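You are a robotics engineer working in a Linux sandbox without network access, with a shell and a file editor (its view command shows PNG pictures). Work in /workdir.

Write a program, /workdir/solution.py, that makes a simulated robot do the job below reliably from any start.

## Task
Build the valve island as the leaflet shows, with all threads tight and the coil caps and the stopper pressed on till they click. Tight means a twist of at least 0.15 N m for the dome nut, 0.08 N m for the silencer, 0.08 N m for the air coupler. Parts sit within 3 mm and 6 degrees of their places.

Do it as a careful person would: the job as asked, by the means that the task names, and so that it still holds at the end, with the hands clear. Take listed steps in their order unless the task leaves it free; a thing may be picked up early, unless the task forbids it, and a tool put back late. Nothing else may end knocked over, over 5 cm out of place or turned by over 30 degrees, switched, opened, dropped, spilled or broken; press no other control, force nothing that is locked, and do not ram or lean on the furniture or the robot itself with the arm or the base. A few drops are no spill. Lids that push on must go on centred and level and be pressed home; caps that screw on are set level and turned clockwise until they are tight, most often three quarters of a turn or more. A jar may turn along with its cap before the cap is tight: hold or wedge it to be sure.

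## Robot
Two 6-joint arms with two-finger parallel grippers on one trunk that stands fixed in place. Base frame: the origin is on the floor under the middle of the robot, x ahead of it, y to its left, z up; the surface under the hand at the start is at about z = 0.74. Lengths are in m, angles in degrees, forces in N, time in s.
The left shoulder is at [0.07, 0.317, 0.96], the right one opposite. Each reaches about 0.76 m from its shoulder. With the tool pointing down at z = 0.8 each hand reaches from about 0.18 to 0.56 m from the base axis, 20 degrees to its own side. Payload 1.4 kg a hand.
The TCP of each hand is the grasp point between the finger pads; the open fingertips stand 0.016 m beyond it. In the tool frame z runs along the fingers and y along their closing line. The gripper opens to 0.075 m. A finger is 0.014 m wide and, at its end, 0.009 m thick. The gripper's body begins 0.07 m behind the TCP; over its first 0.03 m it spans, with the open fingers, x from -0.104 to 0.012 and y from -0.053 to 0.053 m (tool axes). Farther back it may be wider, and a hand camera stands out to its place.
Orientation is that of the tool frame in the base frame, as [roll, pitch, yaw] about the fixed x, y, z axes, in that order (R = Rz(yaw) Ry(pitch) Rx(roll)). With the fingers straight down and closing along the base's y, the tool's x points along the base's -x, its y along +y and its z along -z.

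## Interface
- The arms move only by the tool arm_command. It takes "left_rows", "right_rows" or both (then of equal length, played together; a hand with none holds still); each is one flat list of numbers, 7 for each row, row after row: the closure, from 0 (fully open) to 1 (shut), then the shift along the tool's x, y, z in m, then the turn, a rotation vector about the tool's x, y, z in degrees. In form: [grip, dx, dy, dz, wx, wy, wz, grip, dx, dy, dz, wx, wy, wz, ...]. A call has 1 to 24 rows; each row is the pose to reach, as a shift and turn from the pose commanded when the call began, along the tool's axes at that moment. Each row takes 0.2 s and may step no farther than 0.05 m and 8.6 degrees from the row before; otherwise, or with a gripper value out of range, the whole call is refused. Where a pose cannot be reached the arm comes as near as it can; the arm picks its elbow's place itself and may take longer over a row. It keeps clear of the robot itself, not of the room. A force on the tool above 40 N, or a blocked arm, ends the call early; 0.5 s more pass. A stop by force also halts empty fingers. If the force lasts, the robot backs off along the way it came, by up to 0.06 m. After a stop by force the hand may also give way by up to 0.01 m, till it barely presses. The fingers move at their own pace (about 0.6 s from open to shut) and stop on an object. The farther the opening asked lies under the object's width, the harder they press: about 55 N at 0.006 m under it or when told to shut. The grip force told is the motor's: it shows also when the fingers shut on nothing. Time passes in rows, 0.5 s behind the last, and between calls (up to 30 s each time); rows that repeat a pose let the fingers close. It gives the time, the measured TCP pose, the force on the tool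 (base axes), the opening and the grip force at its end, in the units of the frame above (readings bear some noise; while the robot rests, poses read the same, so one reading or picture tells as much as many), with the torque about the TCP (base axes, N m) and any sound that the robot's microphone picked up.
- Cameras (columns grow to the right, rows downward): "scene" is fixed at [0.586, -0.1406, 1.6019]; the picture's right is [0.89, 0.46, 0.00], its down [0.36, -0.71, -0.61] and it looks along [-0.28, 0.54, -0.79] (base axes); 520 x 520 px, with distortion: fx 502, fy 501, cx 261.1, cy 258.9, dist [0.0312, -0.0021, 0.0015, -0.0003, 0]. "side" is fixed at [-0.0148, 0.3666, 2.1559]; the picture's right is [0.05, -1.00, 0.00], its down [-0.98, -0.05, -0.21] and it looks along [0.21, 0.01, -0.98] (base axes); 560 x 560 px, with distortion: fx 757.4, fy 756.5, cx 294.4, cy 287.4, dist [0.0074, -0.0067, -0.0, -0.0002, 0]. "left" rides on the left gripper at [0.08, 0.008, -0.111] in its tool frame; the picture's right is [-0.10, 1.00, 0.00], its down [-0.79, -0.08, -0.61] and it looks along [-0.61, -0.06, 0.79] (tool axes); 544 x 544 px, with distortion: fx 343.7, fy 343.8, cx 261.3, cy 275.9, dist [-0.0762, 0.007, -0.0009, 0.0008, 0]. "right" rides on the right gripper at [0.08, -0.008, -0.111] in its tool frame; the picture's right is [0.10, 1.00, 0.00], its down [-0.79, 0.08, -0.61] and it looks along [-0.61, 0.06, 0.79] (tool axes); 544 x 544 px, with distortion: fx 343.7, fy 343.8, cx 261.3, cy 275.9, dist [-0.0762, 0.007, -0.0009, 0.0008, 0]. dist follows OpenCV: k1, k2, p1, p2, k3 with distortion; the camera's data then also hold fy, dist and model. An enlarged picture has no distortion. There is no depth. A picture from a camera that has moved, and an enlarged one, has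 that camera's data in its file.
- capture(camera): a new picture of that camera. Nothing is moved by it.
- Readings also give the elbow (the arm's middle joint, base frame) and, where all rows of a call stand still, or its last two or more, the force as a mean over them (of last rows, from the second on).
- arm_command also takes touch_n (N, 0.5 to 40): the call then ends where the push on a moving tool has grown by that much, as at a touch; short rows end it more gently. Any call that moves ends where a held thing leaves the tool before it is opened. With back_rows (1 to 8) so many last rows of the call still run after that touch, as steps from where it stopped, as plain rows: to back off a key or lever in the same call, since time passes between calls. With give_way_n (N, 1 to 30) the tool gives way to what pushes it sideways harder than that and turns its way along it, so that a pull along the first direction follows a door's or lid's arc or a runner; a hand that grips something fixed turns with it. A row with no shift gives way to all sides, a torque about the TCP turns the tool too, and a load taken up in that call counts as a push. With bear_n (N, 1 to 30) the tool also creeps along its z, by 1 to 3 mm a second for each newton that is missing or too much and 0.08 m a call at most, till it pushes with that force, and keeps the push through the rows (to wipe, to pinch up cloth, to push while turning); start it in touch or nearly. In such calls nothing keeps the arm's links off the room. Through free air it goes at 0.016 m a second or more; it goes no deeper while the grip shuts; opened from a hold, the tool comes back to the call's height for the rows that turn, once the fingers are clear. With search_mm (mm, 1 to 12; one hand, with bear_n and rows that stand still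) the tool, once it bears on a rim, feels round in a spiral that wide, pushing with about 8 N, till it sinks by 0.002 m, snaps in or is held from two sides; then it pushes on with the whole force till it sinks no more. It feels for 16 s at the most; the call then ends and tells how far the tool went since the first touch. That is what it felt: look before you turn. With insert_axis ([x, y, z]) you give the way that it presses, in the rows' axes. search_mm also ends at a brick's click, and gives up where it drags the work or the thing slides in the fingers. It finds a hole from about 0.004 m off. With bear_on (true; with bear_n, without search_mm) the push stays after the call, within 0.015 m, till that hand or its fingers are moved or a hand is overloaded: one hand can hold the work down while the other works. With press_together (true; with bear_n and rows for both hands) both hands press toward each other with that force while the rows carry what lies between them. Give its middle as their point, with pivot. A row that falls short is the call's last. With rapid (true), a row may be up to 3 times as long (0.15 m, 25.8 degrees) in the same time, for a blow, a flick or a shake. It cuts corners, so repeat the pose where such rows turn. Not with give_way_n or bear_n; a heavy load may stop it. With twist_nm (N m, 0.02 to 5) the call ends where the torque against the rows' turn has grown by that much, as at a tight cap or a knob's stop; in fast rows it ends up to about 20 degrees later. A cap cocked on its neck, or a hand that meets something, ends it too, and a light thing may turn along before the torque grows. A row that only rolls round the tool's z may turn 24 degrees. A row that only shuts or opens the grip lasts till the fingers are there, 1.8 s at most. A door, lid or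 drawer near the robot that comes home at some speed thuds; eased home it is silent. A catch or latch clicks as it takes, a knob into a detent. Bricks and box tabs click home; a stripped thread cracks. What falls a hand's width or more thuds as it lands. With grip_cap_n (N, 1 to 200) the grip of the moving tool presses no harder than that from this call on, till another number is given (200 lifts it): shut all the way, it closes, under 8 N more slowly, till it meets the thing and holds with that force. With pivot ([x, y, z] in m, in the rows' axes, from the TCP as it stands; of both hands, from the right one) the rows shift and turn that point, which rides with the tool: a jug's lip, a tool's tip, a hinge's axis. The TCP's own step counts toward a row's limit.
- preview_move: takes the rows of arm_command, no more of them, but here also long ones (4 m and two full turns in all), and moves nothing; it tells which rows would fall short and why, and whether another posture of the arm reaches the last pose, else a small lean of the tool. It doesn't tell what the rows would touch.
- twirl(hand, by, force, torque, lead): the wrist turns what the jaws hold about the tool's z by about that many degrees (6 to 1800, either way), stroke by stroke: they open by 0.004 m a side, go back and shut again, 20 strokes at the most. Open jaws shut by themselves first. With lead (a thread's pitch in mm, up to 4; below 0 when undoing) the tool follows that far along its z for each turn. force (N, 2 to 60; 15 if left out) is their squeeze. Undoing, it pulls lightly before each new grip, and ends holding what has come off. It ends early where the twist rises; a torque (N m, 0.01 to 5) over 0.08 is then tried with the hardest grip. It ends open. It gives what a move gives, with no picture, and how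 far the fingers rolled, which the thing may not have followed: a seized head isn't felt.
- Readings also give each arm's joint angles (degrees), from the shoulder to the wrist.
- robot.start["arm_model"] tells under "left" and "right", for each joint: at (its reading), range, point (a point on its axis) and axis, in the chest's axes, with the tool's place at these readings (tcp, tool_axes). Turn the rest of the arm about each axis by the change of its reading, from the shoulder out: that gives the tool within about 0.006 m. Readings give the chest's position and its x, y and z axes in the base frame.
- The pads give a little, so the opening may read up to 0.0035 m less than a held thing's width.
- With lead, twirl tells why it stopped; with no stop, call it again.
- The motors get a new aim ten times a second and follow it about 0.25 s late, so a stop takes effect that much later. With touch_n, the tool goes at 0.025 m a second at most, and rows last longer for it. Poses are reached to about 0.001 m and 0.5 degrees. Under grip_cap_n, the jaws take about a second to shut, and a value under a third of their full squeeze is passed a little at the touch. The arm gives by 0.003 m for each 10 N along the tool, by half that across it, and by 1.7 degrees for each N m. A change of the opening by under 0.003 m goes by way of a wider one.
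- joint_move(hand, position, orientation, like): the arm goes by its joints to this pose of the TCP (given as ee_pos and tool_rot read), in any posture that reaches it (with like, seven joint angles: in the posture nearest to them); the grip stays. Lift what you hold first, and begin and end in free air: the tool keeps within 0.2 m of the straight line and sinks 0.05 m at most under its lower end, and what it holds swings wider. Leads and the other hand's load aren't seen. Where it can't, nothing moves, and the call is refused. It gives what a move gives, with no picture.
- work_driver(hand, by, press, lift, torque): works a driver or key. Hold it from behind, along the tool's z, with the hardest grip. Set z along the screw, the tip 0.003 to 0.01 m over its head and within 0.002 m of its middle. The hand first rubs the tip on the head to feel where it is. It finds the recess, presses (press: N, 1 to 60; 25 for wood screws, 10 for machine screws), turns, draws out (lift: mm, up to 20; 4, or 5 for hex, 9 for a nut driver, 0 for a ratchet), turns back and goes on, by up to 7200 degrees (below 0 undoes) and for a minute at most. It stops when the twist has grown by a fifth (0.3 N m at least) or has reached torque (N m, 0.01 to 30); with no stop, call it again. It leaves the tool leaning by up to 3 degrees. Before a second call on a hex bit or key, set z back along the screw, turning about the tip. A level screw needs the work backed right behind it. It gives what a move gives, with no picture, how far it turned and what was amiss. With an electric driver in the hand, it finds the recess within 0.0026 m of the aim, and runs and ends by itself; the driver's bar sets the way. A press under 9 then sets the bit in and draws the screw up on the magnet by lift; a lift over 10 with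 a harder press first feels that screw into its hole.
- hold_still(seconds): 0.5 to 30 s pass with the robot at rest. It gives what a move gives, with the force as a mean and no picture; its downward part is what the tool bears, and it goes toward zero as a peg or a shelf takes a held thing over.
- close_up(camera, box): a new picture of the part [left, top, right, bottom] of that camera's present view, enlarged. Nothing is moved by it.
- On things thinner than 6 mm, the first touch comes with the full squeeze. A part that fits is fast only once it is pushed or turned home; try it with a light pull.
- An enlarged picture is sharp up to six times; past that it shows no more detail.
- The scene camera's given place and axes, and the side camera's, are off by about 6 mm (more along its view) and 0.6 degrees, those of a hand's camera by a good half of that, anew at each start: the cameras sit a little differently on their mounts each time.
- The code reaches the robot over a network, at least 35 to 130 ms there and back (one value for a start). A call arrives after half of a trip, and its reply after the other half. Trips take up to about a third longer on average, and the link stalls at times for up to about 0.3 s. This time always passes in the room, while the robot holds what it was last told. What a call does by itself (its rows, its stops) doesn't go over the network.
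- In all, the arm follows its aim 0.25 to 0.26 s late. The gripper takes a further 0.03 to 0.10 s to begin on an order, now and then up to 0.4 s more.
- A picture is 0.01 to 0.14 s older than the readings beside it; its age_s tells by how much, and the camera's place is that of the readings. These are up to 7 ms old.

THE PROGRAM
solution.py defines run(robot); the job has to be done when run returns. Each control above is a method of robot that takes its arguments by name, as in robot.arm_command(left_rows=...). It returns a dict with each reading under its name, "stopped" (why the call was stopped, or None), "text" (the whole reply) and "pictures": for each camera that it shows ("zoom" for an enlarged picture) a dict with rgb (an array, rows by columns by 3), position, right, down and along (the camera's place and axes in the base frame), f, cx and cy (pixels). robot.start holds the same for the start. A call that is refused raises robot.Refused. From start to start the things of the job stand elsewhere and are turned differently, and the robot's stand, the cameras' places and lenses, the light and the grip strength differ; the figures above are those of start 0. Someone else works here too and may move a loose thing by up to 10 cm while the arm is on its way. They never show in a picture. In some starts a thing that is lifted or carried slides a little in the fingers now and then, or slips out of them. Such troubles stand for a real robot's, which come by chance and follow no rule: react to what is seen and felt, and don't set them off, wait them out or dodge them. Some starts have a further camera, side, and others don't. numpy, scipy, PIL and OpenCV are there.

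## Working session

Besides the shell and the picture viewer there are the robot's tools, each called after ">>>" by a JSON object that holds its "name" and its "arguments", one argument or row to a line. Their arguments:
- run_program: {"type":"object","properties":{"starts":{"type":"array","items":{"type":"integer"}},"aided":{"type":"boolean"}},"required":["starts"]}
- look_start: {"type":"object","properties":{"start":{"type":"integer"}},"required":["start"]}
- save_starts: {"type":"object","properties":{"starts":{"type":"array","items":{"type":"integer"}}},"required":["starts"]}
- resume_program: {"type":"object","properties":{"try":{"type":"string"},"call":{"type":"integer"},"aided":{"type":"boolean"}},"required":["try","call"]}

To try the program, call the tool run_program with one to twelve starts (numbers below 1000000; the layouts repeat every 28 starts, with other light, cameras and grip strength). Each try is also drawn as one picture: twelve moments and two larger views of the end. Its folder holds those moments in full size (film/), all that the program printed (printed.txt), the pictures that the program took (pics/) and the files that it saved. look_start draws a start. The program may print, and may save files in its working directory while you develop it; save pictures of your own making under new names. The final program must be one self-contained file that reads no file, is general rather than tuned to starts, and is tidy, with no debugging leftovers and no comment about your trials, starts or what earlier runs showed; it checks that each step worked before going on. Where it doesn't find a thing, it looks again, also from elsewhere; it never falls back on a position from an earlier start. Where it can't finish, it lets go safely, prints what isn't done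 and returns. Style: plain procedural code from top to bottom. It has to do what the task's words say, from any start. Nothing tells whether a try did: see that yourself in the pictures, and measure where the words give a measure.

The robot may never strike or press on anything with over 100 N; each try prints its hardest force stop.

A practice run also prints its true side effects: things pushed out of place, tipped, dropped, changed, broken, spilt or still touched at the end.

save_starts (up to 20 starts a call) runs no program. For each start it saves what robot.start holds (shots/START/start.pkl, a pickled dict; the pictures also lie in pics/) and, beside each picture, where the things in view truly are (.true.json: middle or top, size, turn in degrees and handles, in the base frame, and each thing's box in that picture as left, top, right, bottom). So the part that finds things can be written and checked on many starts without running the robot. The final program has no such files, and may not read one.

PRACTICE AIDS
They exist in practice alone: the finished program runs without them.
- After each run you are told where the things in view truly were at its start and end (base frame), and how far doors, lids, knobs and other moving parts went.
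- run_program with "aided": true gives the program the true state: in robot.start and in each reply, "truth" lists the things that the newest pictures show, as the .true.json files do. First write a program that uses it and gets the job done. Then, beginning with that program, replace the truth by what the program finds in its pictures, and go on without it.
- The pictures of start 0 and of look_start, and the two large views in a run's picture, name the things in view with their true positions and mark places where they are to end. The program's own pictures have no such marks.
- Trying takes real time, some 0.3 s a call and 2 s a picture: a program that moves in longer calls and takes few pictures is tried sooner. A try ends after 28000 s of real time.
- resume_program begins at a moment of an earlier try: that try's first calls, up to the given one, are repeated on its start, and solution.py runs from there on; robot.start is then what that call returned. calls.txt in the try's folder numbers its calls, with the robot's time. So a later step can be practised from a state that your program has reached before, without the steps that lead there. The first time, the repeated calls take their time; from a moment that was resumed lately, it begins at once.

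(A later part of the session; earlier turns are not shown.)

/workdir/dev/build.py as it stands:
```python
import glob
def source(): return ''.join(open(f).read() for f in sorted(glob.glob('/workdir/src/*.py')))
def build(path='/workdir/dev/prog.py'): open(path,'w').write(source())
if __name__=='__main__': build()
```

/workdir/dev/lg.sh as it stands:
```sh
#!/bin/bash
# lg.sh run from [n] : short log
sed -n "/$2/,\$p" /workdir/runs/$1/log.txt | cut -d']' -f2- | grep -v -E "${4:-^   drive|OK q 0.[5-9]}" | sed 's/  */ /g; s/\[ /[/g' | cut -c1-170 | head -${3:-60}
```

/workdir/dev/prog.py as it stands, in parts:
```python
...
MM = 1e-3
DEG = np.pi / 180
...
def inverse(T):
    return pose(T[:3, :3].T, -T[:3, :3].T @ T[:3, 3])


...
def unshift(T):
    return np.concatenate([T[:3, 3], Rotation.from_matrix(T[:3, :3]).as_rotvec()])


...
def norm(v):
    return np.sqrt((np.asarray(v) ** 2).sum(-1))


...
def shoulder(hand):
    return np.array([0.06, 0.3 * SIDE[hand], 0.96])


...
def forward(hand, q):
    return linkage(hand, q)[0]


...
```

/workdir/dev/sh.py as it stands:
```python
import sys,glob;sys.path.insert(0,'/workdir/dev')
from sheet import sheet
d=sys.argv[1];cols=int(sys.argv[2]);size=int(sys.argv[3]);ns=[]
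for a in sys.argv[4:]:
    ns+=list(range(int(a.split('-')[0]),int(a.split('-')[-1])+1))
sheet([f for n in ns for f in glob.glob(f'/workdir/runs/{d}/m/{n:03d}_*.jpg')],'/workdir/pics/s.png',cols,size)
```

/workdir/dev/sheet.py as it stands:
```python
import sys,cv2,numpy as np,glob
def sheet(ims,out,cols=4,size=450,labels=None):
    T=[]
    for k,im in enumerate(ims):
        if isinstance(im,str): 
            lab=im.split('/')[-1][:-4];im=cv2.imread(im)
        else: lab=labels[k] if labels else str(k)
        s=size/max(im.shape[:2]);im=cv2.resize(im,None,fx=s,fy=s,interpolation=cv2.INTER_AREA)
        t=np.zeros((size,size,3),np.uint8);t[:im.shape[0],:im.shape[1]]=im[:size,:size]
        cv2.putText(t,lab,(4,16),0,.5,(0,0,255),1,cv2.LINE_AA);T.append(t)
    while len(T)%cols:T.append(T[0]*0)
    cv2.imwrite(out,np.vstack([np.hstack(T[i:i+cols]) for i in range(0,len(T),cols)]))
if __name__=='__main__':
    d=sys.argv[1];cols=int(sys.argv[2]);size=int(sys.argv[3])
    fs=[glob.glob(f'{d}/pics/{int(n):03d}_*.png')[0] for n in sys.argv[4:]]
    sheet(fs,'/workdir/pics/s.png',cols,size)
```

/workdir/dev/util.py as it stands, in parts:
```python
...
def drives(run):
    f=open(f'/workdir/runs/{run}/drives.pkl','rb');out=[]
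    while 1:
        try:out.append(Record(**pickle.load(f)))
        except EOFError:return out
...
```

```bash
cd /workdir; dev/lg.sh 023_start1 MISHAP 34 'xxx'; python dev/sh.py 023_start1 4 400 36-40 53-59
```

```text
 MISHAP Exception('no entry')
 drive right 21 err [0.01 2.72 2.81] dq [0. -0.6 -0.1 0.6 -0. 0.3] F [0.6 -1.3 1.4] w 59.6 z 270.2 T
 plan silencer right cost 2.5 site [0. 0. 11.] tilt 0 
 drive right 24 err [-0.45 4.62 1.16] dq [0.69 0.01 -0.34 0.29 -0.09 -0.79] F [0.2 -0.3 1. ] w 28.9 z 86.6 T
 measure 48 silencer OK q 0.79 sup 316 strain 0.9 moved [0.39 0.21 -2.15] [-0.1 -0.8 -0.49]
 drive right 7 err [-1.62 -1.2 -0.41] dq [-0.18 -0.21 0.51 -0.21 0.19 0.22] F [-0.7 0. 0.2] w 28.9 z 60.1 
 measure 49 silencer OK q 0.81 sup 196 strain 1.4 moved [0.68 -0.05 0.17] [-0.01 -0.05 -0.21]
 drive right 5 err [0.45 0.89 1.57] dq [0.07 -0.17 -0.11 0.12 0.08 -0.01] F [-0.8 0.1 1.1] w 28.9 z 50.1 
 drive right 4 err [1.39 0.37 2.36] dq [0.02 -0.01 -0.59 0.51 -0.07 0.03] F [0.9 -0.8 -1. ] w 15.8 z 86.6 
 measure 50 silencer OK q 0.82 sup 135 strain 9.9 moved [0.09 -0.06 -0.44] [1.05 0.28 0.33]
 drive right 15 err [-0.07 -0.64 -0.11] dq [-0.03 -0.25 0.42 -0.38 -0.11 0.06] F [0.4 0. 1.1] w 15.8 z 74.9 
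 measure 51 manifold OK q 0.77 sup 469 strain 17.0 moved [-0.54 -3.35 0.15] [-0.58 0.1 -0.17]
 measure 52 manifold OK q 0.59 sup 340 strain 4.7 moved [0.23 -0.04 0.24] [0.08 -0.05 0.12]
 measure 53 silencer OK q 0.84 sup 161 strain 1.8 moved [0.01 0.12 -0.08] [0.3 0.06 0.02]
 off [-0.43 2.45 30.31] [-0.83 3.12 0.16] F [0.4 0. 1.1] M [0.05 -0.02 0.03] w 15.8
 drive right 5 err [0.15 0.28 -0.44] dq [0.03 0.27 -0.35 0.27 0. 0.01] F [-0.3 0. 1.1] w 15.8 z 59.7 
 measure 54 manifold OK q 0.58 sup 319 strain 8.3 moved [-0.39 -1.72 -1. ] [-0.21 -0.04 0.05]
 measure 55 silencer OK q 0.82 sup 164 strain 0.9 moved [-0. 0.07 -0.03] [0.16 0.03 -0.01]
 off [-0.53 1.07 16.3 ] [-0.62 1.27 0.01] F [-0.3 0. 1.1] M [0. 0.04 0.01] w 15.8
 drive right 5 err [1.04 0.45 3.13] dq [0.11 -0.24 -0.4 0.49 -0.26 -0.07] F [0.9 0.3 5.9] w 15.8 z 47.4 
 off [-0.77 0.73 3.1 ] [0.22 -0.19 0.09] F [0.9 0.3 5.9] M [0. 0.01 0.03] w 15.8
 measure 56 manifold OK q 0.56 sup 251 strain 5.6 moved [-0.97 -0.44 0.06] [-0.03 0.09 0.01]
 measure 57 silencer OK q 0.80 sup 151 strain 8.7 moved [0.04 0.03 -0.26] [-0.02 0.05 -0.03]
 off [0.13 1.18 2.97] [0.19 -0.31 0.06] F [0.9 0.3 5.9] M [0. 0.01 0.03] w 15.8
 drive right 14 {'twist_nm': 0.1} err [-1.63 -0.3 -0.07] dq [0.02 0.17 -0.3 0.72 -0.01 0.17] F [1.3 -0.2 1.9] w 15.8 z 47.3 
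 turned 90.0 90.0 None off [-0.2 -2.7 2.81] [-0.71 -1.16 -89.77] F [1.3 -0.2 1.9] M [-0.09 -0.07 0.01] w 15.8 []
 drive right 5 err [-0.42 -0.46 -0.64] dq [-0.03 0.13 -0.07 0.19 -0.02 -0.14] F [1.7 -0.2 -0.4] w 26.8 z 57.2 
 drive right 27 err [22.64 16.03 3.3 ] dq [-0.02 -0.26 -0.76 -5.66 0.77 -2.89] F [4.3 3.1 -1.4] w 26.3 z 60.3 
 measure 58 manifold FAIL q 0.02 sup 12 strain -1.0 moved [0. 0. 0.] [0. 0. 0.]
 measure 59 silencer FAIL q 0.79 sup 210 strain 151.2 moved [0. 0. 0.] [0. 0. 0.]
 off [-0.2 -2.7 2.81] [-0.71 -1.16 -89.77] F [4.3 3.1 -1.4] M [0.05 0.1 -0.42] w 26.3
 regrip 180.0 [21.82 15.97 2.5 ]
 drive right 9 err [3.85 -0.37 2.86] dq [0.01 -0.76 0.61 -0.65 -0.27 3.38] F [3.3 1.7 1.2] w 27.1 z 61.0 
 regrip2 [3.88 0.74 3.23]
```

View /workdir/pics/s.png

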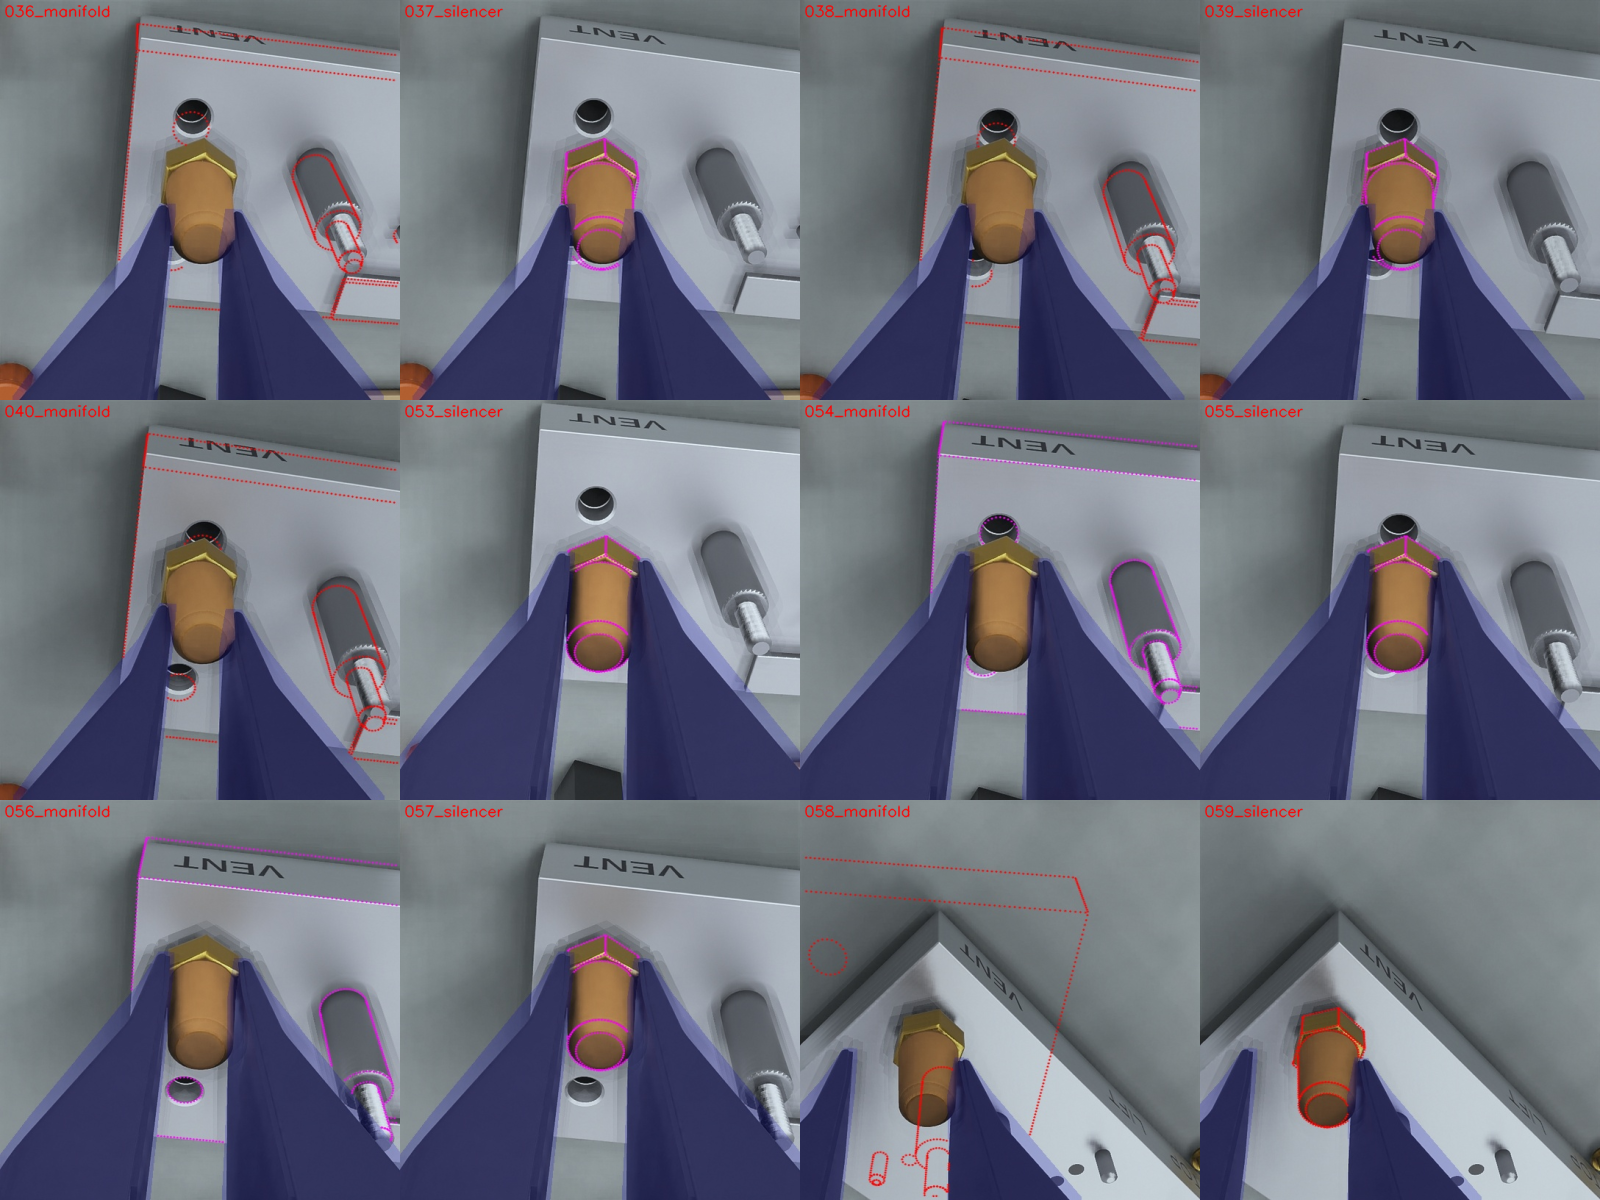

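```bash
cd /workdir; dev/lg.sh 023_start1 GO 16 'xxx'; for s in 7 16; do echo == $s; dev/lg.sh 023_start$s GO 40 '^   drive|OK q|regrip2|^ w '|cut -c1-140; done
```

```text
 GO silencer
 plan silencer right cost 1.9 site [0. 0. 11.] tilt 0 
 drive right 20 err [1.05 -1.21 -0.93] dq [-0.21 -0.08 0.35 -0.58 -0.08 0.12] F [0. -0.1 -0.2] w 29.1 z 59.3 
 measure 20 silencer OK q 0.75 sup 312 strain 4.9 moved [0.3 0.96 -0.55] [0.06 -0.01 -17.37]
 drive right 6 err [4.44 1.27 0.49] dq [-0.07 0.14 -0.49 -0.38 -0.21 -0.05] F [-3. -1.2 2.7] w 29.1 z 37.2 T
 measure 21 silencer OK q 0.79 sup 197 strain 2.4 moved [-0.6 -0.64 -0.3 ] [0.02 -0.01 -0.65]
 drive right 5 err [3.98 1.61 11.28] dq [-0.22 -1.26 -1.1 1.84 0.45 0.72] F [-3.1 -0.6 9.8] w 28.6 z 36.2 
 drive right 4 err [0.94 -0.85 -11.14] dq [-0.16 1.45 0.55 -1.9 -0.09 -0.08] F [0. -0.4 -1.2] w 13.5 z 59.4 
 measure 22 silencer OK q 0.79 sup 158 strain 7.6 moved [0.98 0.02 -0.45] [0.37 -0.24 -1.12]
 drive right 17 err [-1.92 -1.7 -4.46] dq [-0.06 -0. 1.09 -0.94 -0.14 0.18] F [0.6 0.1 0.9] w 13.2 z 80.4 
 measure 23 manifold OK q 0.77 sup 490 strain 1.6 moved [-0.01 -1.83 -0.3 ] [-0.29 0. 0.12]
 measure 24 manifold OK q 0.59 sup 368 strain 1.2 moved [0.05 -0.03 -0.05] [-0.03 0.01 -0.05]
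 measure 25 silencer OK q 0.66 sup 143 strain 23.4 moved [-0.35 -0.11 -0.24] [-0.07 0.14 -0.3 ]
 off [0.18 -1.58 26.63] [-1.41 2.68 -0.16] F [0.6 0.1 0.9] M [0.02 0.02 0. ] w 13.2
 drive right 4 err [-0.5 -1.47 -0.25] dq [-0.15 0.04 0.02 0.19 -0.08 -0.06] F [-0.6 -0.9 -0.3] w 13.2 z 70.0 
 measure 26 manifold OK q 0.62 sup 364 strain 1.6 moved [0.32 0.47 -0.26] [0.03 -0.04 -0.04]
== 7
 GO coupler
 plan coupler left cost 0.7 site [0. 0. 31.] tilt 0 
 off [0.06 -2.02 27.45] [-2.39 1.77 -0.3 ] F [0.6 0.1 0.1] M [-0.02 0.05 0.02] w 21.2
 off [2.06 2.35 19.19] [-0.36 1.17 -0.01] F [0.3 0. -0.5] M [-0.02 0.02 -0.01] w 21.2
 off [-0.89 0.47 4.02] [0.12 0.3 0.26] F [0.2 -0.3 3.8] M [0.08 0.13 0.02] w 21.2
 off [-0.32 0.18 4.16] [0.1 0.32 0.46] F [0.2 -0.3 3.8] M [0.08 0.13 0.02] w 21.2
 measure 20 manifold FAIL q 0.19 sup 73 strain -1.0 moved [0. 0. 0.] [0. 0. 0.]
 measure 21 coupler FAIL q 0.24 sup 55 strain -1.0 moved [0. 0. 0.] [0. 0. 0.]
 off [2.84 -4.41 27.22] [-2.66 1.5 0.22] F [-0.5 -1.4 0.3] M [0.03 0.01 0.02] w 21.0
 measure 22 manifold FAIL q 0.19 sup 91 strain -1.0 moved [0. 0. 0.] [0. 0. 0.]
 measure 23 coupler FAIL q 0.23 sup 56 strain -1.0 moved [0. 0. 0.] [0. 0. 0.]
 off [-2.63 1.1 19.64] [-0.56 1.26 0.07] F [0.3 0.1 0.4] M [-0.02 0. 0.09] w 21.0
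 off [-0.79 2.21 6.93] [0.49 0.17 0.08] F [-0.9 0.4 3.2] M [0. 0.05 0.02] w 21.0
 measure 24 manifold FAIL q 0.17 sup 81 strain -1.0 moved [0. 0. 0.] [0. 0. 0.]
 measure 25 coupler FAIL q 0.26 sup 58 strain -1.0 moved [0. 0. 0.] [0. 0. 0.]
 off [-0.79 2.21 6.93] [0.49 0.17 0.08] F [-0.9 0.4 3.2] M [0. 0.05 0.02] w 21.0
 measure 26 manifold FAIL q 0.20 sup 81 strain -1.0 moved [0. 0. 0.] [0. 0. 0.]
 measure 27 coupler FAIL q 0.21 sup 51 strain -1.0 moved [0. 0. 0.] [0. 0. 0.]
 off [-2.83 1.75 33.59] [-1.62 2.62 -0.13] F [0.4 0.2 -0.1] M [0.03 0.01 -0.01] w 21.0
 measure 28 manifold FAIL q 0.18 sup 85 strain -1.0 moved [0. 0. 0.] [0. 0. 0.]
 measure 29 coupler FAIL q 0.26 sup 63 strain -1.0 moved [0. 0. 0.] [0. 0. 0.]
 off [-0.5 0.88 17.67] [-0.61 1.38 -0.12] F [0.9 1.3 0.2] M [-0.04 0.03 0.06] w 21.0
 off [-1.35 1.6 6.82] [0.6 -0.15 -0.07] F [-0.3 0.4 4.9] M [-0.01 0.04 0.01] w 21.0
 measure 30 manifold FAIL q 0.17 sup 78 strain -1.0 moved [0. 0. 0.] [0. 0. 0.]
 measure 31 coupler FAIL q 0.26 sup 59 strain -1.0 moved [0. 0. 0.] [0. 0. 0.]
 off [-1.35 1.6 6.82] [0.6 -0.15 -0.07] F [-0.3 0.4 4.9] M [-0.01 0.04 0.01] w 21.0
 measure 32 manifold FAIL q 0.20 sup 84 strain -1.0 moved [0. 0. 0.] [0. 0. 0.]
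 measure 33 coupler FAIL q 0.22 sup 52 strain -1.0 moved [0. 0. 0.] [0. 0. 0.]
 off [0.29 -2.64 30.81] [-1.98 2.04 0.08] F [-0.1 0.3 -0.8] M [0.01 0.02 0. ] w 21.0
 measure 34 manifold FAIL q 0.19 sup 86 strain -1.0 moved [0. 0. 0.] [0. 0. 0.]
 measure 35 coupler FAIL q 0.25 sup 59 strain -1.0 moved [0. 0. 0.] [0. 0. 0.]
 off [-2.27 -0.24 16.79] [-0.76 0.99 0.22] F [0.5 -0.2 0.3] M [0.02 0.04 0.02] w 21.0
 off [-2.06 0.03 6.86] [0.23 0.12 0.05] F [-0.8 0.9 5.5] M [-0.01 0.06 0.05] w 21.0
 measure 36 manifold FAIL q 0.17 sup 74 strain -1.0 moved [0. 0. 0.] [0. 0. 0.]
 measure 37 coupler FAIL q 0.27 sup 65 strain -1.0 moved [0. 0. 0.] [0. 0. 0.]
 off [-2.06 0.03 6.86] [0.23 0.12 0.05] F [-0.8 0.9 5.5] M [-0.01 0.06 0.05] w 21.0
 MISHAP Exception('no entry')
 plan coupler left cost 0.7 site [0. 0. 31.] tilt 0 
 off [-0.33 2.43 30.47] [-1.69 2.29 -0.82] F [1.2 -0.1 0.4] M [0.04 0.07 0.07] w 20.8
 off [-0.8 -0.43 15.65] [-0.86 0.87 -0.15] F [-0.9 -0.7 0.5] M [0. 0.02 0.02] w 20.8
== 16
 GO stopper
 plan stopper left cost 2.2 site [0. 0. 19.] tilt 25 
 off [0.63 -2.85 31.85] [-1.07 1.53 1.37] F [-1. 0.3 0.2] M [0.01 0.01 0. ] w 13.3
 off [2.91 0.26 20.24] [-0.32 0.74 0.48] F [0.6 0.1 0.7] M [0.01 -0.01 0.07] w 13.3
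 off [-0.33 1.64 8.58] [0.46 0.37 0.04] F [-1.1 0.2 4. ] M [-0.02 0.03 0.01] w 13.3
 off [-0.2 2.46 9.04] [0.56 0.44 -0.02] F [-1.1 0.2 4. ] M [-0.02 0.03 0.01] w 13.3
 off [1.36 -1.99 35. ] [-1.05 1.77 1.24] F [0.3 -0.2 0.3] M [0.02 0.04 0.04] w 13.3
 off [0.43 -1.64 18.86] [-0.69 0.72 0.53] F [-1. -0.7 0.7] M [-0.02 0. -0.01] w 13.3
 off [-1.26 3.21 9.67] [0.28 0.36 0.14] F [-0.2 -0.4 3.4] M [0.01 0.02 0.04] w 13.3
 off [-0.77 3.59 9.69] [0.29 0.34 0.08] F [-0.2 -0.4 3.4] M [0.01 0.02 0.04] w 13.3
 off [-1.73 0.74 36.45] [-1.05 1.99 1.46] F [-0.7 0.1 1.5] M [0.02 -0.01 0.01] w 13.3
 off [-0.87 -1.73 19.72] [-0.46 0.77 0.77] F [1.3 -0.4 0.3] M [-0.01 0.03 0.04] w 13.3
 off [-1.63 1.83 6.93] [0.63 0.18 0.18] F [1.4 0.5 1.2] M [-0.04 0.04 0.03] w 13.3
 off [-1.11 1.57 6.55] [0.55 0.1 0.17] F [1.4 0.5 1.2] M [-0.04 0.04 0.03] w 13.3
 press 3 None off [-1.1 1.55 0.63] [0.55 0.29 0.13] F [-0.6 0.4 3.5] M [-0.05 0.01 -0.01] w 13.0 []
 press 8 None off [-2.01 0.46 -0.99] [0.37 0.22 0.24] F [-1. 0.4 8.4] M [0.06 -0.1 0.03] w 13.0 []
 press 13 None off [0. -0.66 -0.67] [0.11 0.07 0.09] F [2.2 0.8 5.2] M [0.07 -0.09 0.01] w 13.0 []
 press 18 None off [0.1 -2.12 -2.94] [-0.35 0.1 0.07] F [-1.8 -0.7 18.6] M [0.03 -0.13 0.02] w 13.0 []
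 press 24 None off [0.67 -3.13 -2.94] [-0.31 0.02 0.13] F [1.8 1.3 14.8] M [0.11 -0.08 0.01] w 13.0 []
 press 30 None off [1.38 -6.1 -5.04] [-0.72 -0.05 0.15] F [2. 1.6 19.4] M [0.11 -0.14 0.03] w 13.0 []
 measure 34 manifold FAIL q 0.14 sup 82 strain -1.0 moved [0. 0. 0.] [0. 0. 0.]
 off [1.41 -6.16 -5. ] [-0.73 -0.08 0.15] F [2. 1.6 19.4] M [0.11 -0.14 0.03] w 13.0
 after off [-1.25 1.58 0.14] [0.96 0.42 0.09] F [0.3 -0.4 -0.5] M [0. 0. 0.01] w 23.5
 GO coupler
 plan coupler left cost 0.5 site [0. 0. 31.] tilt 0 
 off [-1.26 -1.18 31.19] [-1.67 2.24 0.1 ] F [-0.2 -0.2 0.9] M [-0.02 0.04 0.01] w 21.4
 off [-0.84 -1.21 15.42] [-0.83 0.98 0.02] F [-0.2 -0.7 0. ] M [-0.06 0.02 0. ] w 21.4
 off [-0.7 0.15 4.45] [0.14 0.12 -0.05] F [-0.6 0.4 4.8] M [0.01 0.18 -0.01] w 21.4
 off [-0.15 -0.02 4.3 ] [0.08 0.19 -0.24] F [-0.6 0.4 4.8] M [0.01 0.18 -0.01] w 21.4
 measure 47 manifold FAIL q 0.11 sup 57 strain -1.0 moved [0. 0. 0.] [0. 0. 0.]
 measure 48 coupler FAIL q 0.28 sup 69 strain -1.0 moved [0. 0. 0.] [0. 0. 0.]
 off [4.5 -5.62 21.43] [-2.52 0.5 -0.04] F [-0.1 -1.4 -5.2] M [-0.06 -0.06 -0.01] w 21.4
 measure 49 manifold FAIL q 0.22 sup 103 strain -1.0 moved [0. 0. 0.] [0. 0. 0.]
 measure 50 coupler FAIL q 0.27 sup 70 strain -1.0 moved [0. 0. 0.] [0. 0. 0.]
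 off [0.78 -5.22 7.08] [-1.57 0.55 0.12] F [0. 0.2 -5.7] M [-0.04 -0.12 0.05] w 20.9
 off [0.66 -5.31 4.92] [-0.86 -0.44 -0.03] F [-1.1 0.3 4.8] M [0.08 -0.07 0.01] w 21.2
 measure 51 manifold FAIL q 0.18 sup 69 strain -1.0 moved [0. 0. 0.] [0. 0. 0.]
 measure 52 coupler FAIL q 0.24 sup 67 strain -1.0 moved [0. 0. 0.] [0. 0. 0.]
 off [0.66 -5.31 4.92] [-0.86 -0.44 -0.03] F [-1.1 0.3 4.8] M [0.08 -0.07 0.01] w 21.2
 measure 53 manifold FAIL q 0.12 sup 66 strain -1.0 moved [0. 0. 0.] [0. 0. 0.]
```

```bash
cd /workdir; dev/lg.sh 023_start16 GO 60 'measure'|cut -c1-140 | head -42; grep -i -h "sound\|click\|hear" runs/023*/texts.txt | sort | uniq -c
```

```text
 GO stopper
 plan stopper left cost 2.2 site [0. 0. 19.] tilt 25 
 drive left 13 err [-0.19 -0.55 3.07] dq [-0.05 -0.55 0.38 -0.03 0. -0. ] F [0.8 0.1 0.8] w 27.2 z 67.6 
 drive left 6 err [-0.46 -0.21 -0.41] dq [0. 0.14 -0.22 0.31 -0.03 0.05] F [-1.2 0. 1.9] w 27.2 z 41.1 
 drive left 4 err [3.04 0.17 3.97] dq [-0.02 -0.19 -0.45 0.03 -0.16 -0.03] F [-0.5 -0.8 0.2] w 27.2 z 33.3 
 drive left 4 err [0.55 0.44 -4.53] dq [0.03 0.93 -0.81 0.23 0.02 0.03] F [0.8 -0.4 -1.1] w 13.3 z 61.1 
 drive left 12 err [-1.59 -2.55 -3.5 ] dq [-0.15 0.18 0.63 -0.48 -0.18 0.13] F [-1. 0.3 0.2] w 13.3 z 89.8 T
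 off [0.63 -2.85 31.85] [-1.07 1.53 1.37] F [-1. 0.3 0.2] M [0.01 0.01 0. ] w 13.3
 drive left 5 err [-0.02 -1.98 -0.37] dq [-0.37 -0.15 0.32 -0.21 0.31 0.42] F [0.6 0.1 0.7] w 13.3 z 77.8 
 off [2.91 0.26 20.24] [-0.32 0.74 0.48] F [0.6 0.1 0.7] M [0.01 -0.01 0.07] w 13.3
 drive left 5 err [1.4 0.09 3.64] dq [-0.16 -0.66 0.05 0.03 0.18 0.15] F [-1.1 0.2 4. ] w 13.3 z 65.8 
 off [-0.33 1.64 8.58] [0.46 0.37 0.04] F [-1.1 0.2 4. ] M [-0.02 0.03 0.01] w 13.3
 off [-0.2 2.46 9.04] [0.56 0.44 -0.02] F [-1.1 0.2 4. ] M [-0.02 0.03 0.01] w 13.3
 drive left 7 err [-1.17 -1.92 -0.65] dq [-0.18 -0.23 0.46 -0.14 0.06 0.28] F [0.3 -0.2 0.3] w 13.3 z 92.8 
 off [1.36 -1.99 35. ] [-1.05 1.77 1.24] F [0.3 -0.2 0.3] M [0.02 0.04 0.04] w 13.3
 drive left 5 err [-1.11 -1.41 -2.28] dq [-0.14 0.22 0.25 -0.15 0.08 0.11] F [-1. -0.7 0.7] w 13.3 z 76.2 T
 off [0.43 -1.64 18.86] [-0.69 0.72 0.53] F [-1. -0.7 0.7] M [-0.02 0. -0.01] w 13.3
 drive left 5 err [3.08 1.04 4.72] dq [-0.2 -0.4 -0.71 0.69 0.3 0.24] F [-0.2 -0.4 3.4] w 13.3 z 67.0 
 off [-1.26 3.21 9.67] [0.28 0.36 0.14] F [-0.2 -0.4 3.4] M [0.01 0.02 0.04] w 13.3
 off [-0.77 3.59 9.69] [0.29 0.34 0.08] F [-0.2 -0.4 3.4] M [0.01 0.02 0.04] w 13.3
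 drive left 7 err [1.44 0.55 0.47] dq [-0.11 0.26 -0.48 0.27 0.25 0.29] F [-0.7 0.1 1.5] w 13.3 z 94.0 T
 off [-1.73 0.74 36.45] [-1.05 1.99 1.46] F [-0.7 0.1 1.5] M [0.02 -0.01 0.01] w 13.3
 drive left 5 err [-0.96 0.71 -0.89] dq [0.14 0. 0.27 -0.33 0.09 0.12] F [1.3 -0.4 0.3] w 13.3 z 77.6 T
 off [-0.87 -1.73 19.72] [-0.46 0.77 0.77] F [1.3 -0.4 0.3] M [-0.01 0.03 0.04] w 13.3
 drive left 5 err [1.43 1.21 1.95] dq [0.12 -0.3 0.05 -0.34 -0.12 0.08] F [1.4 0.5 1.2] w 13.3 z 64.3 
 off [-1.63 1.83 6.93] [0.63 0.18 0.18] F [1.4 0.5 1.2] M [-0.04 0.04 0.03] w 13.3
 off [-1.11 1.57 6.55] [0.55 0.1 0.17] F [1.4 0.5 1.2] M [-0.04 0.04 0.03] w 13.3
 drive left 6 {'free': False} err [0.95 0.44 0.51] dq [-0.03 -0.17 0.29 -0.63 0.06 0.04] F [-0.6 0.4 3.5] w 13.0 z 58.0 
 press 3 None off [-1.1 1.55 0.63] [0.55 0.29 0.13] F [-0.6 0.4 3.5] M [-0.05 0.01 -0.01] w 13.0 []
 drive left 4 {'free': False} err [0.07 1.25 -1.24] dq [0.15 0.12 0.33 -0.82 0.03 -0.03] F [-1. 0.4 8.4] w 13.0 z 56.4 
 press 8 None off [-2.01 0.46 -0.99] [0.37 0.22 0.24] F [-1. 0.4 8.4] M [0.06 -0.1 0.03] w 13.0 []
 drive left 4 {'free': False} err [-1.52 -0.47 -1.86] dq [0.04 0.08 0.43 -0.42 0.02 0.01] F [2.2 0.8 5.2] w 13.0 z 56.8 
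 press 13 None off [0. -0.66 -0.67] [0.11 0.07 0.09] F [2.2 0.8 5.2] M [0.07 -0.09 0.01] w 13.0 []
 drive left 4 {'free': False} err [-2.28 -0.7 -3.48] dq [-0.03 0.35 0.43 -0.42 0.22 -0.06] F [-1.8 -0.7 18.6] w 13.0 z 54.5 
 press 18 None off [0.1 -2.12 -2.94] [-0.35 0.1 0.07] F [-1.8 -0.7 18.6] M [0.03 -0.13 0.02] w 13.0 []
 drive left 5 {'free': False} err [-3.71 -1.24 -4.23] dq [0.03 0.28 0.73 -0.52 0.19 0. ] F [1.8 1.3 14.8] w 13.0 z 54.5 
 press 24 None off [0.67 -3.13 -2.94] [-0.31 0.02 0.13] F [1.8 1.3 14.8] M [0.11 -0.08 0.01] w 13.0 []
 drive left 5 {'free': False} err [-6.21 -2.14 -6.14] dq [0.05 0.34 1.13 -0.62 0.27 -0.08] F [2. 1.6 19.4] w 13.0 z 52.4 
 press 30 None off [1.38 -6.1 -5.04] [-0.72 -0.05 0.15] F [2. 1.6 19.4] M [0.11 -0.14 0.03] w 13.0 []
 off [1.41 -6.16 -5. ] [-0.73 -0.08 0.15] F [2. 1.6 19.4] M [0.11 -0.14 0.03] w 13.0
 drive left 4 {'free': False} err [6.24 2.3 4.87] dq [0.02 -0.52 -0.17 -0.95 -0.38 0.09] F [0.51 0.17 4.09] w 13.0 z 57.5 
 drive left 4 err [-0.64 -0.42 -0.49] dq [-0.02 -0.3 0.65 -0.7 0.01 -0.02] F [0.3 -0.4 -0.5] w 23.5 z 92.7 
      1 heard: snap
```

```bash
cd /workdir; dev/lg.sh 023_start3 'GO coil' 50 '^   drive|OK q|regrip2|^ w '|cut -c1-140; echo; dev/lg.sh 023_start24 GO 200 '^   drive|OK q|regrip2|^ w |^ off'|cut -c1-140
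```

```text
 GO coil
 plan coil right cost 1.9 site [0. 0. 18.] tilt 0 
 off [1.65 -0.21 61.05] [-0.41 2.69 0.12] F [0. -0.8 0.4] M [-0.04 0.01 0.05] w 21.2
 off [-0.2 -0.57 47.34] [0.04 1.12 0.19] F [-0.3 -0.2 0. ] M [0.05 0.02 0.01] w 21.2
 off [-0.58 1.15 31.5 ] [0.39 -0.1 0.26] F [0.5 0.3 0.5] M [0. 0.01 0.03] w 21.2
 off [-0.19 0.53 31.28] [0.3 -0.11 0.32] F [0.5 0.3 0.5] M [0. 0.01 0.03] w 21.2
 off [-0.78 1.1 -1.27] [-0.01 0.11 0.31] F [-0.1 -0.1 3.2] M [0.02 -0.06 0. ] w 21.2
 after off [-0.79 1.08 -1.26] [0.01 0.12 0.22] F [0. 0.5 -0.9] M [0.01 0.01 0.03] w 29.9
 GO cap
 plan cap right cost 1.9 site [0. 0. 7.] tilt 0 
 off [-2.98 -2.45 32.52] [-1.11 3.23 0.12] F [0.8 -0.5 -0.2] M [0.01 0.02 0.03] w 16.6
 STOP arm_command stopped in row 5 (right hand): the held thing left the tool; the commanded pose is now the measured one
 measure 83 cap FAIL q 0.04 sup 8 strain -1.0 moved [0. 0. 0.] [0. 0. 0.]
 off [-1.37 0.19 23.66] [-0.41 1.61 0.08] F [-0.4 -0.8 -0.4] M [-0.02 -0.03 0.03] w 0.0
 off [3.26 -1.54 8.63] [-0.62 0.26 0.15] F [-0.5 0. 1.7] M [0.02 0.02 0.03] w 0.0
 measure 85 cap FAIL q 0.14 sup 26 strain -1.0 moved [0. 0. 0.] [0. 0. 0.]
 off [3.28 -1.54 8.91] [-0.6 0.25 0.14] F [-0.5 0. 1.7] M [0.02 0.02 0.03] w 0.0
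 measure 87 cap FAIL q 0.05 sup 7 strain -1.0 moved [0. 0. 0.] [0. 0. 0.]
 off [3.7 -1.49 39.52] [-1.43 3.18 -0.22] F [-0.3 -0.6 0.8] M [0.05 0.04 -0.03] w 0.0
 measure 89 cap FAIL q 0.06 sup 13 strain -1.0 moved [0. 0. 0.] [0. 0. 0.]
 off [-1.49 -1.19 19.98] [-0.65 1.36 -0.12] F [-0.3 -1.3 0.3] M [0.02 0.04 0.02] w 0.0
 off [0.21 1.14 4.96] [0.05 0.13 -0.09] F [0.5 -1. -0.2] M [-0.01 0.02 0.03] w 0.0
 measure 91 cap FAIL q 0.08 sup 21 strain -1.0 moved [0. 0. 0.] [0. 0. 0.]
 off [0.47 0.7 5.01] [-0.03 0.08 -0.11] F [0.5 -1. -0.2] M [-0.01 0.02 0.03] w 0.0
 press 3 None off [0.04 1.59 -0.57] [-0.04 -0.13 -0.14] F [-1.1 -0.6 5.5] M [0.05 -0.01 -0.01] w 0.0 []
 press 8 None off [-1.13 1.9 -0.76] [0.27 0.21 -0.17] F [2.8 -0.4 7. ] M [0.03 0.04 -0.05] w 0.0 []
 press 13 None off [-0.3 2.16 -0.73] [0.3 0.16 -0.26] F [0.1 0. 9.1] M [0.04 0.04 -0.05] w 0.0 []
 press 18 None off [-1.2 1.77 -1.32] [0.43 0.08 -0.04] F [2. -1. 17.3] M [0.06 0.09 0.01] w 0.0 []
 press 24 None off [-1.02 1.4 -2.08] [0.09 0.16 -0.1 ] F [-0.2 -1.2 22.9] M [0.03 0.08 -0.01] w 0.0 []
 press 30 None off [-1.49 1.74 -2.16] [0.21 0.1 -0.1 ] F [1. -1.4 25.6] M [0.06 0.06 -0.02] w 0.0 []
 measure 93 cap FAIL q 0.04 sup 12 strain -1.0 moved [0. 0. 0.] [0. 0. 0.]
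 off [-0.18 2.27 -1.17] [0.32 -0.06 -0.16] F [1. -1.4 25.6] M [0.06 0.06 -0.02] w 0.0
 measure 94 cap FAIL q 0.07 sup 21 strain -1.0 moved [0. 0. 0.] [0. 0. 0.]
 after off [0.14 2.23 0.48] [-0.05 -0.06 -0. ] F [-0.2 -1.6 0. ] M [-0.01 -0.04 -0.04] w 26.2
 end

 GO gasket
 plan gasket left cost 4.1 site [0. 0. 1.5] tilt 0 
 after off [-0.45 -0.08 -0.05] [0.23 0.22 0.21] F [1. -0.5 -1.5] M [0. -0.01 0.05] w 56.3
 GO gasket
 plan gasket left cost 5.2 site [0. 0. 1.5] tilt 12 
 after off [-0.26 0.02 -0.35] [0.06 0.07 -0.25] F [-0.3 0. -0.9] M [0. -0.04 0.02] w 55.7
 GO gasket
 plan gasket left cost 5.4 site [0. 0. 1.5] tilt 0 
 after off [-0.46 0.14 2.14] [-0.01 -0.14 0.09] F [0.2 -0.2 -0.3] M [0.03 0. 0. ] w 31.9
 GO valve
 plan valve left cost 2.1 site [0. 3. 21.] tilt 0 
 after off [0.31 0.17 -0.26] [0.18 0.26 -0.06] F [0.9 0.4 -1. ] M [0.01 0.01 -0.03] w 30.5
 GO valve
 plan valve left cost 6.4 site [0. 3. 21.] tilt 44 relay
 MISHAP Exception('take failed')
 plan valve left cost 8.3 site [0. 37. 40.] tilt 35 relay
 measure 73 valve FAIL q 0.27 sup 78 strain -1.0 moved [0. 0. 0.] [0. 0. 0.]
 MISHAP Exception('take failed')
 plan valve left cost 8.5 site [0. 37. 40.] tilt 35 relay
 plan valve left cost 0.9 site [0. 3. 21.] tilt 0 
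 after off [-0.7 -0.05 -0.05] [-0.08 -0.23 -0.03] F [-0.7 0.5 -1.3] M [0. -0.03 0.02] w 30.6
 GO valve
 plan valve left cost 9.1 site [0. 37. 40.] tilt 25 relay
 measure 90 valve FAIL q 0.39 sup 71 strain -1.0 moved [0. 0. 0.] [0. 0. 0.]
 MISHAP Exception('take failed')
 plan valve left cost 9.3 site [0. 37. 40.] tilt 25 relay
 measure 91 valve FAIL q 0.20 sup 50 strain -1.0 moved [0. 0. 0.] [0. 0. 0.]
 MISHAP Exception('take failed')
 plan valve left cost 9.3 site [0. 37. 40.] tilt 25 relay
 measure 92 valve FAIL q 0.39 sup 88 strain -1.0 moved [0. 0. 0.] [0. 0. 0.]
 MISHAP Exception('take failed')
 plan valve left cost 9.3 site [0. 37. 40.] tilt 25 relay
 measure 93 valve FAIL q 0.19 sup 80 strain -1.0 moved [0. 0. 0.] [0. 0. 0.]
 MISHAP Exception('take failed')
 Traceback (most recent call last):
 File "/workdir/dev/rig.py", line 66, in run
 try:f(Proxy(robot))
 ~^^^^^^^^^^^^^^
 File "/workdir/dev/exp9.py", line 65, in run
 (screw if s.kind in THREADED else press if s.kind in('cap','stopper') else easy)(cell,s)
 ~~~~~~~~~~~~~~~~~~~~~~~~~~~~~~~~~~~~~~~~~~~~~~~~~~~~~~~~~~~~~~~~~~~~~~~~~~~~~~~~^^^^^^^^
 File "/workdir/dev/exp9.py", line 58, in easy
 plan=get(cell,seat);bear_down(cell,plan.hand,over_seat(cell,plan,0),3);look(cell,plan,False);release(cell,plan)
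 File "/workdir/dev/exp9.py", line 19, in get
 raise Exception('gave up')
Exception: gave up

 end
```

```bash
cd /workdir; grep -B12 -A3 "heard: snap" runs/023*/texts.txt | cut -c1-120 | grep -E "arm_command|heard|left_ft|clock"; grep -n "press\|GO" runs/023_start16/log.txt | cut -c1-50; python dev/sh.py 023_start24 5 320 66-70 73 88-93; python - <<'E'
import sys;sys.path.insert(0,'/workdir/dev')
import glob,cv2,numpy as np
from sheet import sheet
f=lambda r,ns:[x for n in ns for x in glob.glob(f'/workdir/runs/{r}/m/{n:03d}_*.jpg')]
sheet(f('023_start24',[70,71,72,73,87,88,89,90,91])+f('023_start3',[77,78,79,81,83])+f('023_start16',[35]),'/workdir/pics/s.png',5,320)
E
```

```text
runs/023_start16/texts.txt:heard: snap
runs/023_start16/texts.txt-64 arm_command {'left_rows': 4} 
runs/023_start16/texts.txt- clock: 105.5
24:[33 62/65/16] GO stopper
74:[62 103/112/19] press 3 None off [-1.1   1.55  
76:[63 104/114/19] press 8 None off [-2.01  0.46 -
78:[64 106/115/19] press 13 None off [ 0.   -0.66 
80:[65 107/117/19] press 18 None off [ 0.1  -2.12 
82:[66 109/119/19] press 24 None off [ 0.67 -3.13 
84:[67 112/121/19] press 30 None off [ 1.38 -6.1  
92:[72 117/129/19] GO coupler
181:    (screw if s.kind in THREADED else press if
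```

View /workdir/pics/s.png

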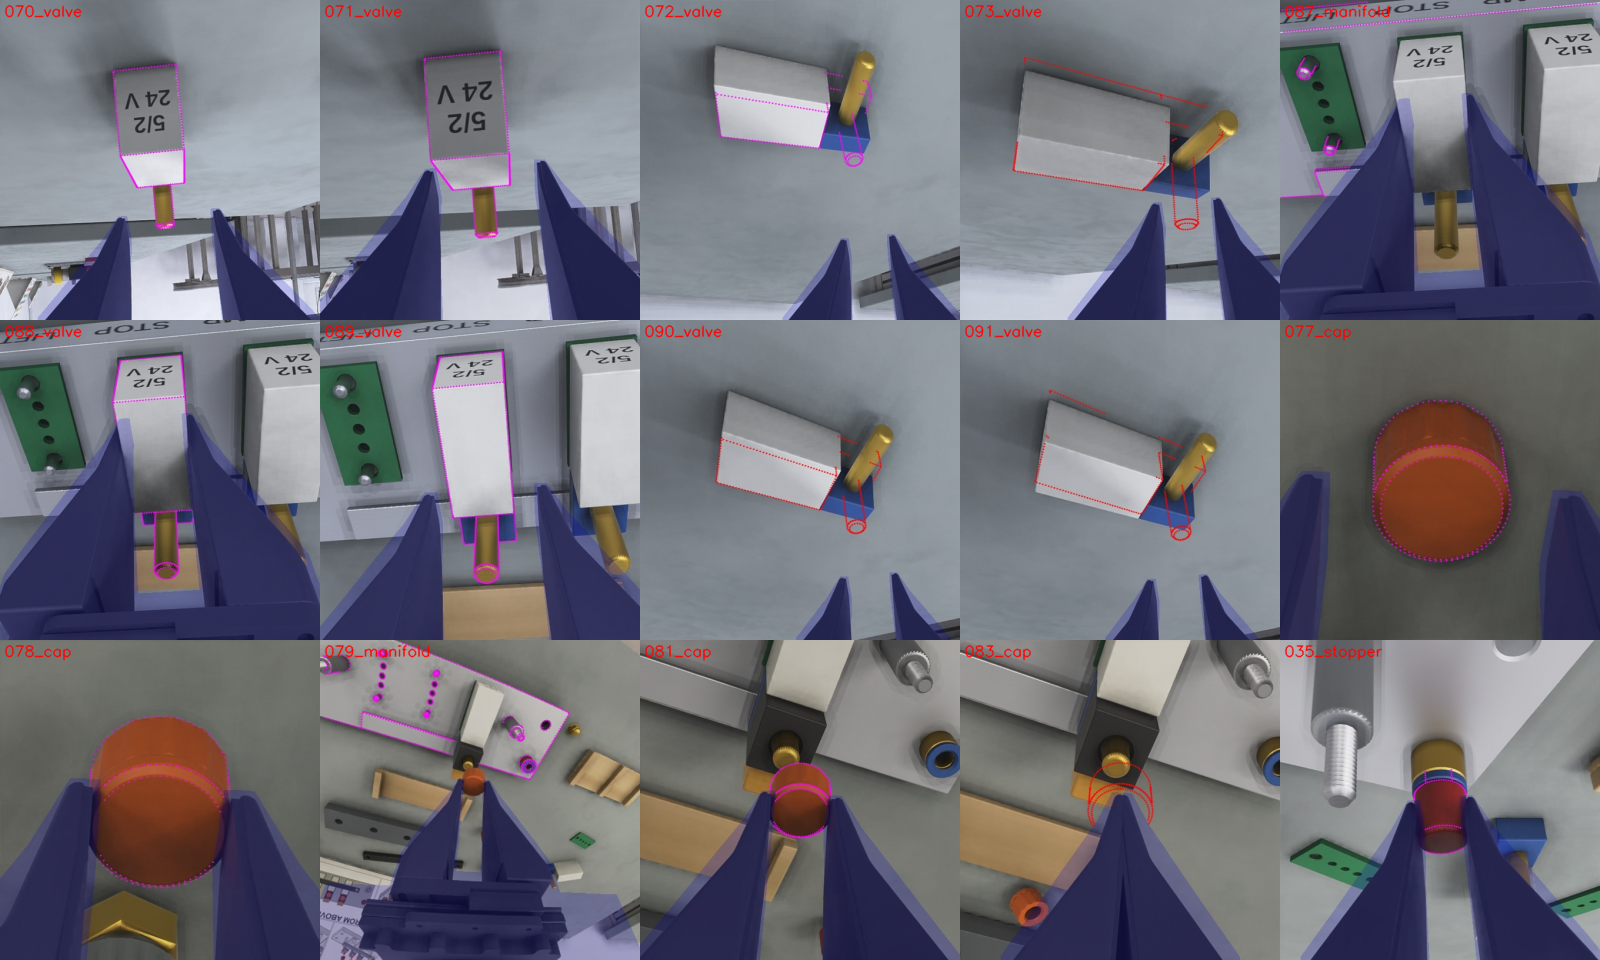

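```bash
cd /workdir; cat > dev/t.py <<'E'
from util import *
runs=[os.path.basename(d) for d in sorted(glob.glob('/workdir/runs/023_*'))]
D=[d for r in runs for d in drives(r)]
print(len(D))
rows=[]
for d in D:
    if d.opt.get('free',True) is False or d.opt.get('twist_nm'):continue
    goal=forward(d.hand,d.rows[-1][0]);m=forward(d.hand,d.q1)
    dist=norm((goal-forward(d.hand,d.q0))[:3,3])
    rows.append((d.extra,len(d.rows),dist/MM,*((m-goal)[:3,3]/MM),*((m-d.aim1)[:3,3]/MM),norm(unshift(inverse(m)@d.aim1)[3:])/DEG,norm(d.F),norm((goal-shoulder(d.hand)[:,None].repeat(4,1)[[0,1,2,0]])[:2,3])))
R=np.array(rows)
print(np.histogram(R[:,0],np.arange(0.4,3.2,.1)))
ok=R[:,10]<2.5
for name,s in (('short',R[:,2]<30),('mid',(R[:,2]>=30)&(R[:,2]<45)),('long',R[:,2]>=45)):
    for t in (0,1):
        k=s&ok&((R[:,0]>1.25)==t);print(name,t,k.sum(),'rms',np.sqrt((R[k,3:6]**2).mean(0)),'med',np.median(abs(R[k,3:6]),0),'aimerr',np.percentile(norm(R[k,6:9]),[10,50,90,100]),'rot',np.percentile(R[k,9],[10,50,90]))
E
OMP_NUM_THREADS=1 python dev/t.py; ls dev
```

```text
373
(array([ 0, 84, 99, 67, 10,  4,  4,  5,  3, 10, 15,  9,  8,  9,  3,  0,  0,  0,  0,  0,  0,  0,  0,  0,  0,  0,  0]), array([0.4, 0.5, 0.6, 0.7, 0.8, 0.9, 1. , 1.1, 1.2, 1.3, 1.4, 1.5, 1.6, 1.7, 1.8, 1.9, 2. , 2.1, 2.2, 2.3, 2.4, 2.5, 2.6, 2.7, 2.8, 2.9, 3. , 3.1]))
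short 0 92 rms [1.83 1.75 2.33] med [0.87 0.79 1.02] aimerr [ 7.16 11.23 22.5  57.08] rot [0.99 1.64 3.25]
short 1 18 rms [2.22 1.7  1.41] med [1.25 1.02 0.97] aimerr [ 5.07  6.82 13.42 20.88] rot [0.78 1.14 1.71]
mid 0 35 rms [4.05 1.67 4.68] med [1.41 0.87 2.1 ] aimerr [ 8.18 12.09 19.21 60.1 ] rot [0.95 1.36 2.5 ]
__pycache__
base0.py
build.py
cal1.py
cal16.pkl
cal2.py
cal3.py
cal4.py
col0.pkl
col1.pkl
colour0.py
data.py
det.py
dims.py
dims2.py
ed.py
eng0.py
exp1.py
exp2.py
exp3.py
exp4.py
exp5.py
exp6.py
exp7.py
exp8.py
exp9.py
gmm.py
kin0.py
lg.sh
plan1.py
prog.py
rig.py
self1.py
sh.py
sheet.py
t.py
train.py
truecam.py
util.py/workdir/dev/t.py:16: RuntimeWarning: Mean of empty slice.
  k=s&ok&((R[:,0]>1.25)==t);print(name,t,k.sum(),'rms',np.sqrt((R[k,3:6]**2).mean(0)),'med',np.median(abs(R[k,3:6]),0),'aimerr',np.percentile(norm(R[k,6:9]),[10,50,90,100]),'rot',np.percentile(R[k,9],[10,50,90]))
numpy/_core/_methods.py:136: RuntimeWarning: invalid value encountered in divide
  ret = um.true_divide(
numpy/_core/fromnumeric.py:3860: RuntimeWarning: Mean of empty slice.
  return _methods._mean(a, axis=axis, dtype=dtype,
Traceback (most recent call last):
  File "/workdir/dev/t.py", line 16, in <module>
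    k=s&ok&((R[:,0]>1.25)==t);print(name,t,k.sum(),'rms',np.sqrt((R[k,3:6]**2).mean(0)),'med',np.median(abs(R[k,3:6]),0),'aimerr',np.percentile(norm(R[k,6:9]),[10,50,90,100]),'rot',np.percentile(R[k,9],[10,50,90]))
                                                                                                                                  ~~~~~~~~~~~~~^^^^^^^^^^^^^^^^^^^^^^^^^^^^^^^
IndexError: index -1 is out of bounds for axis 0 with size 0
```

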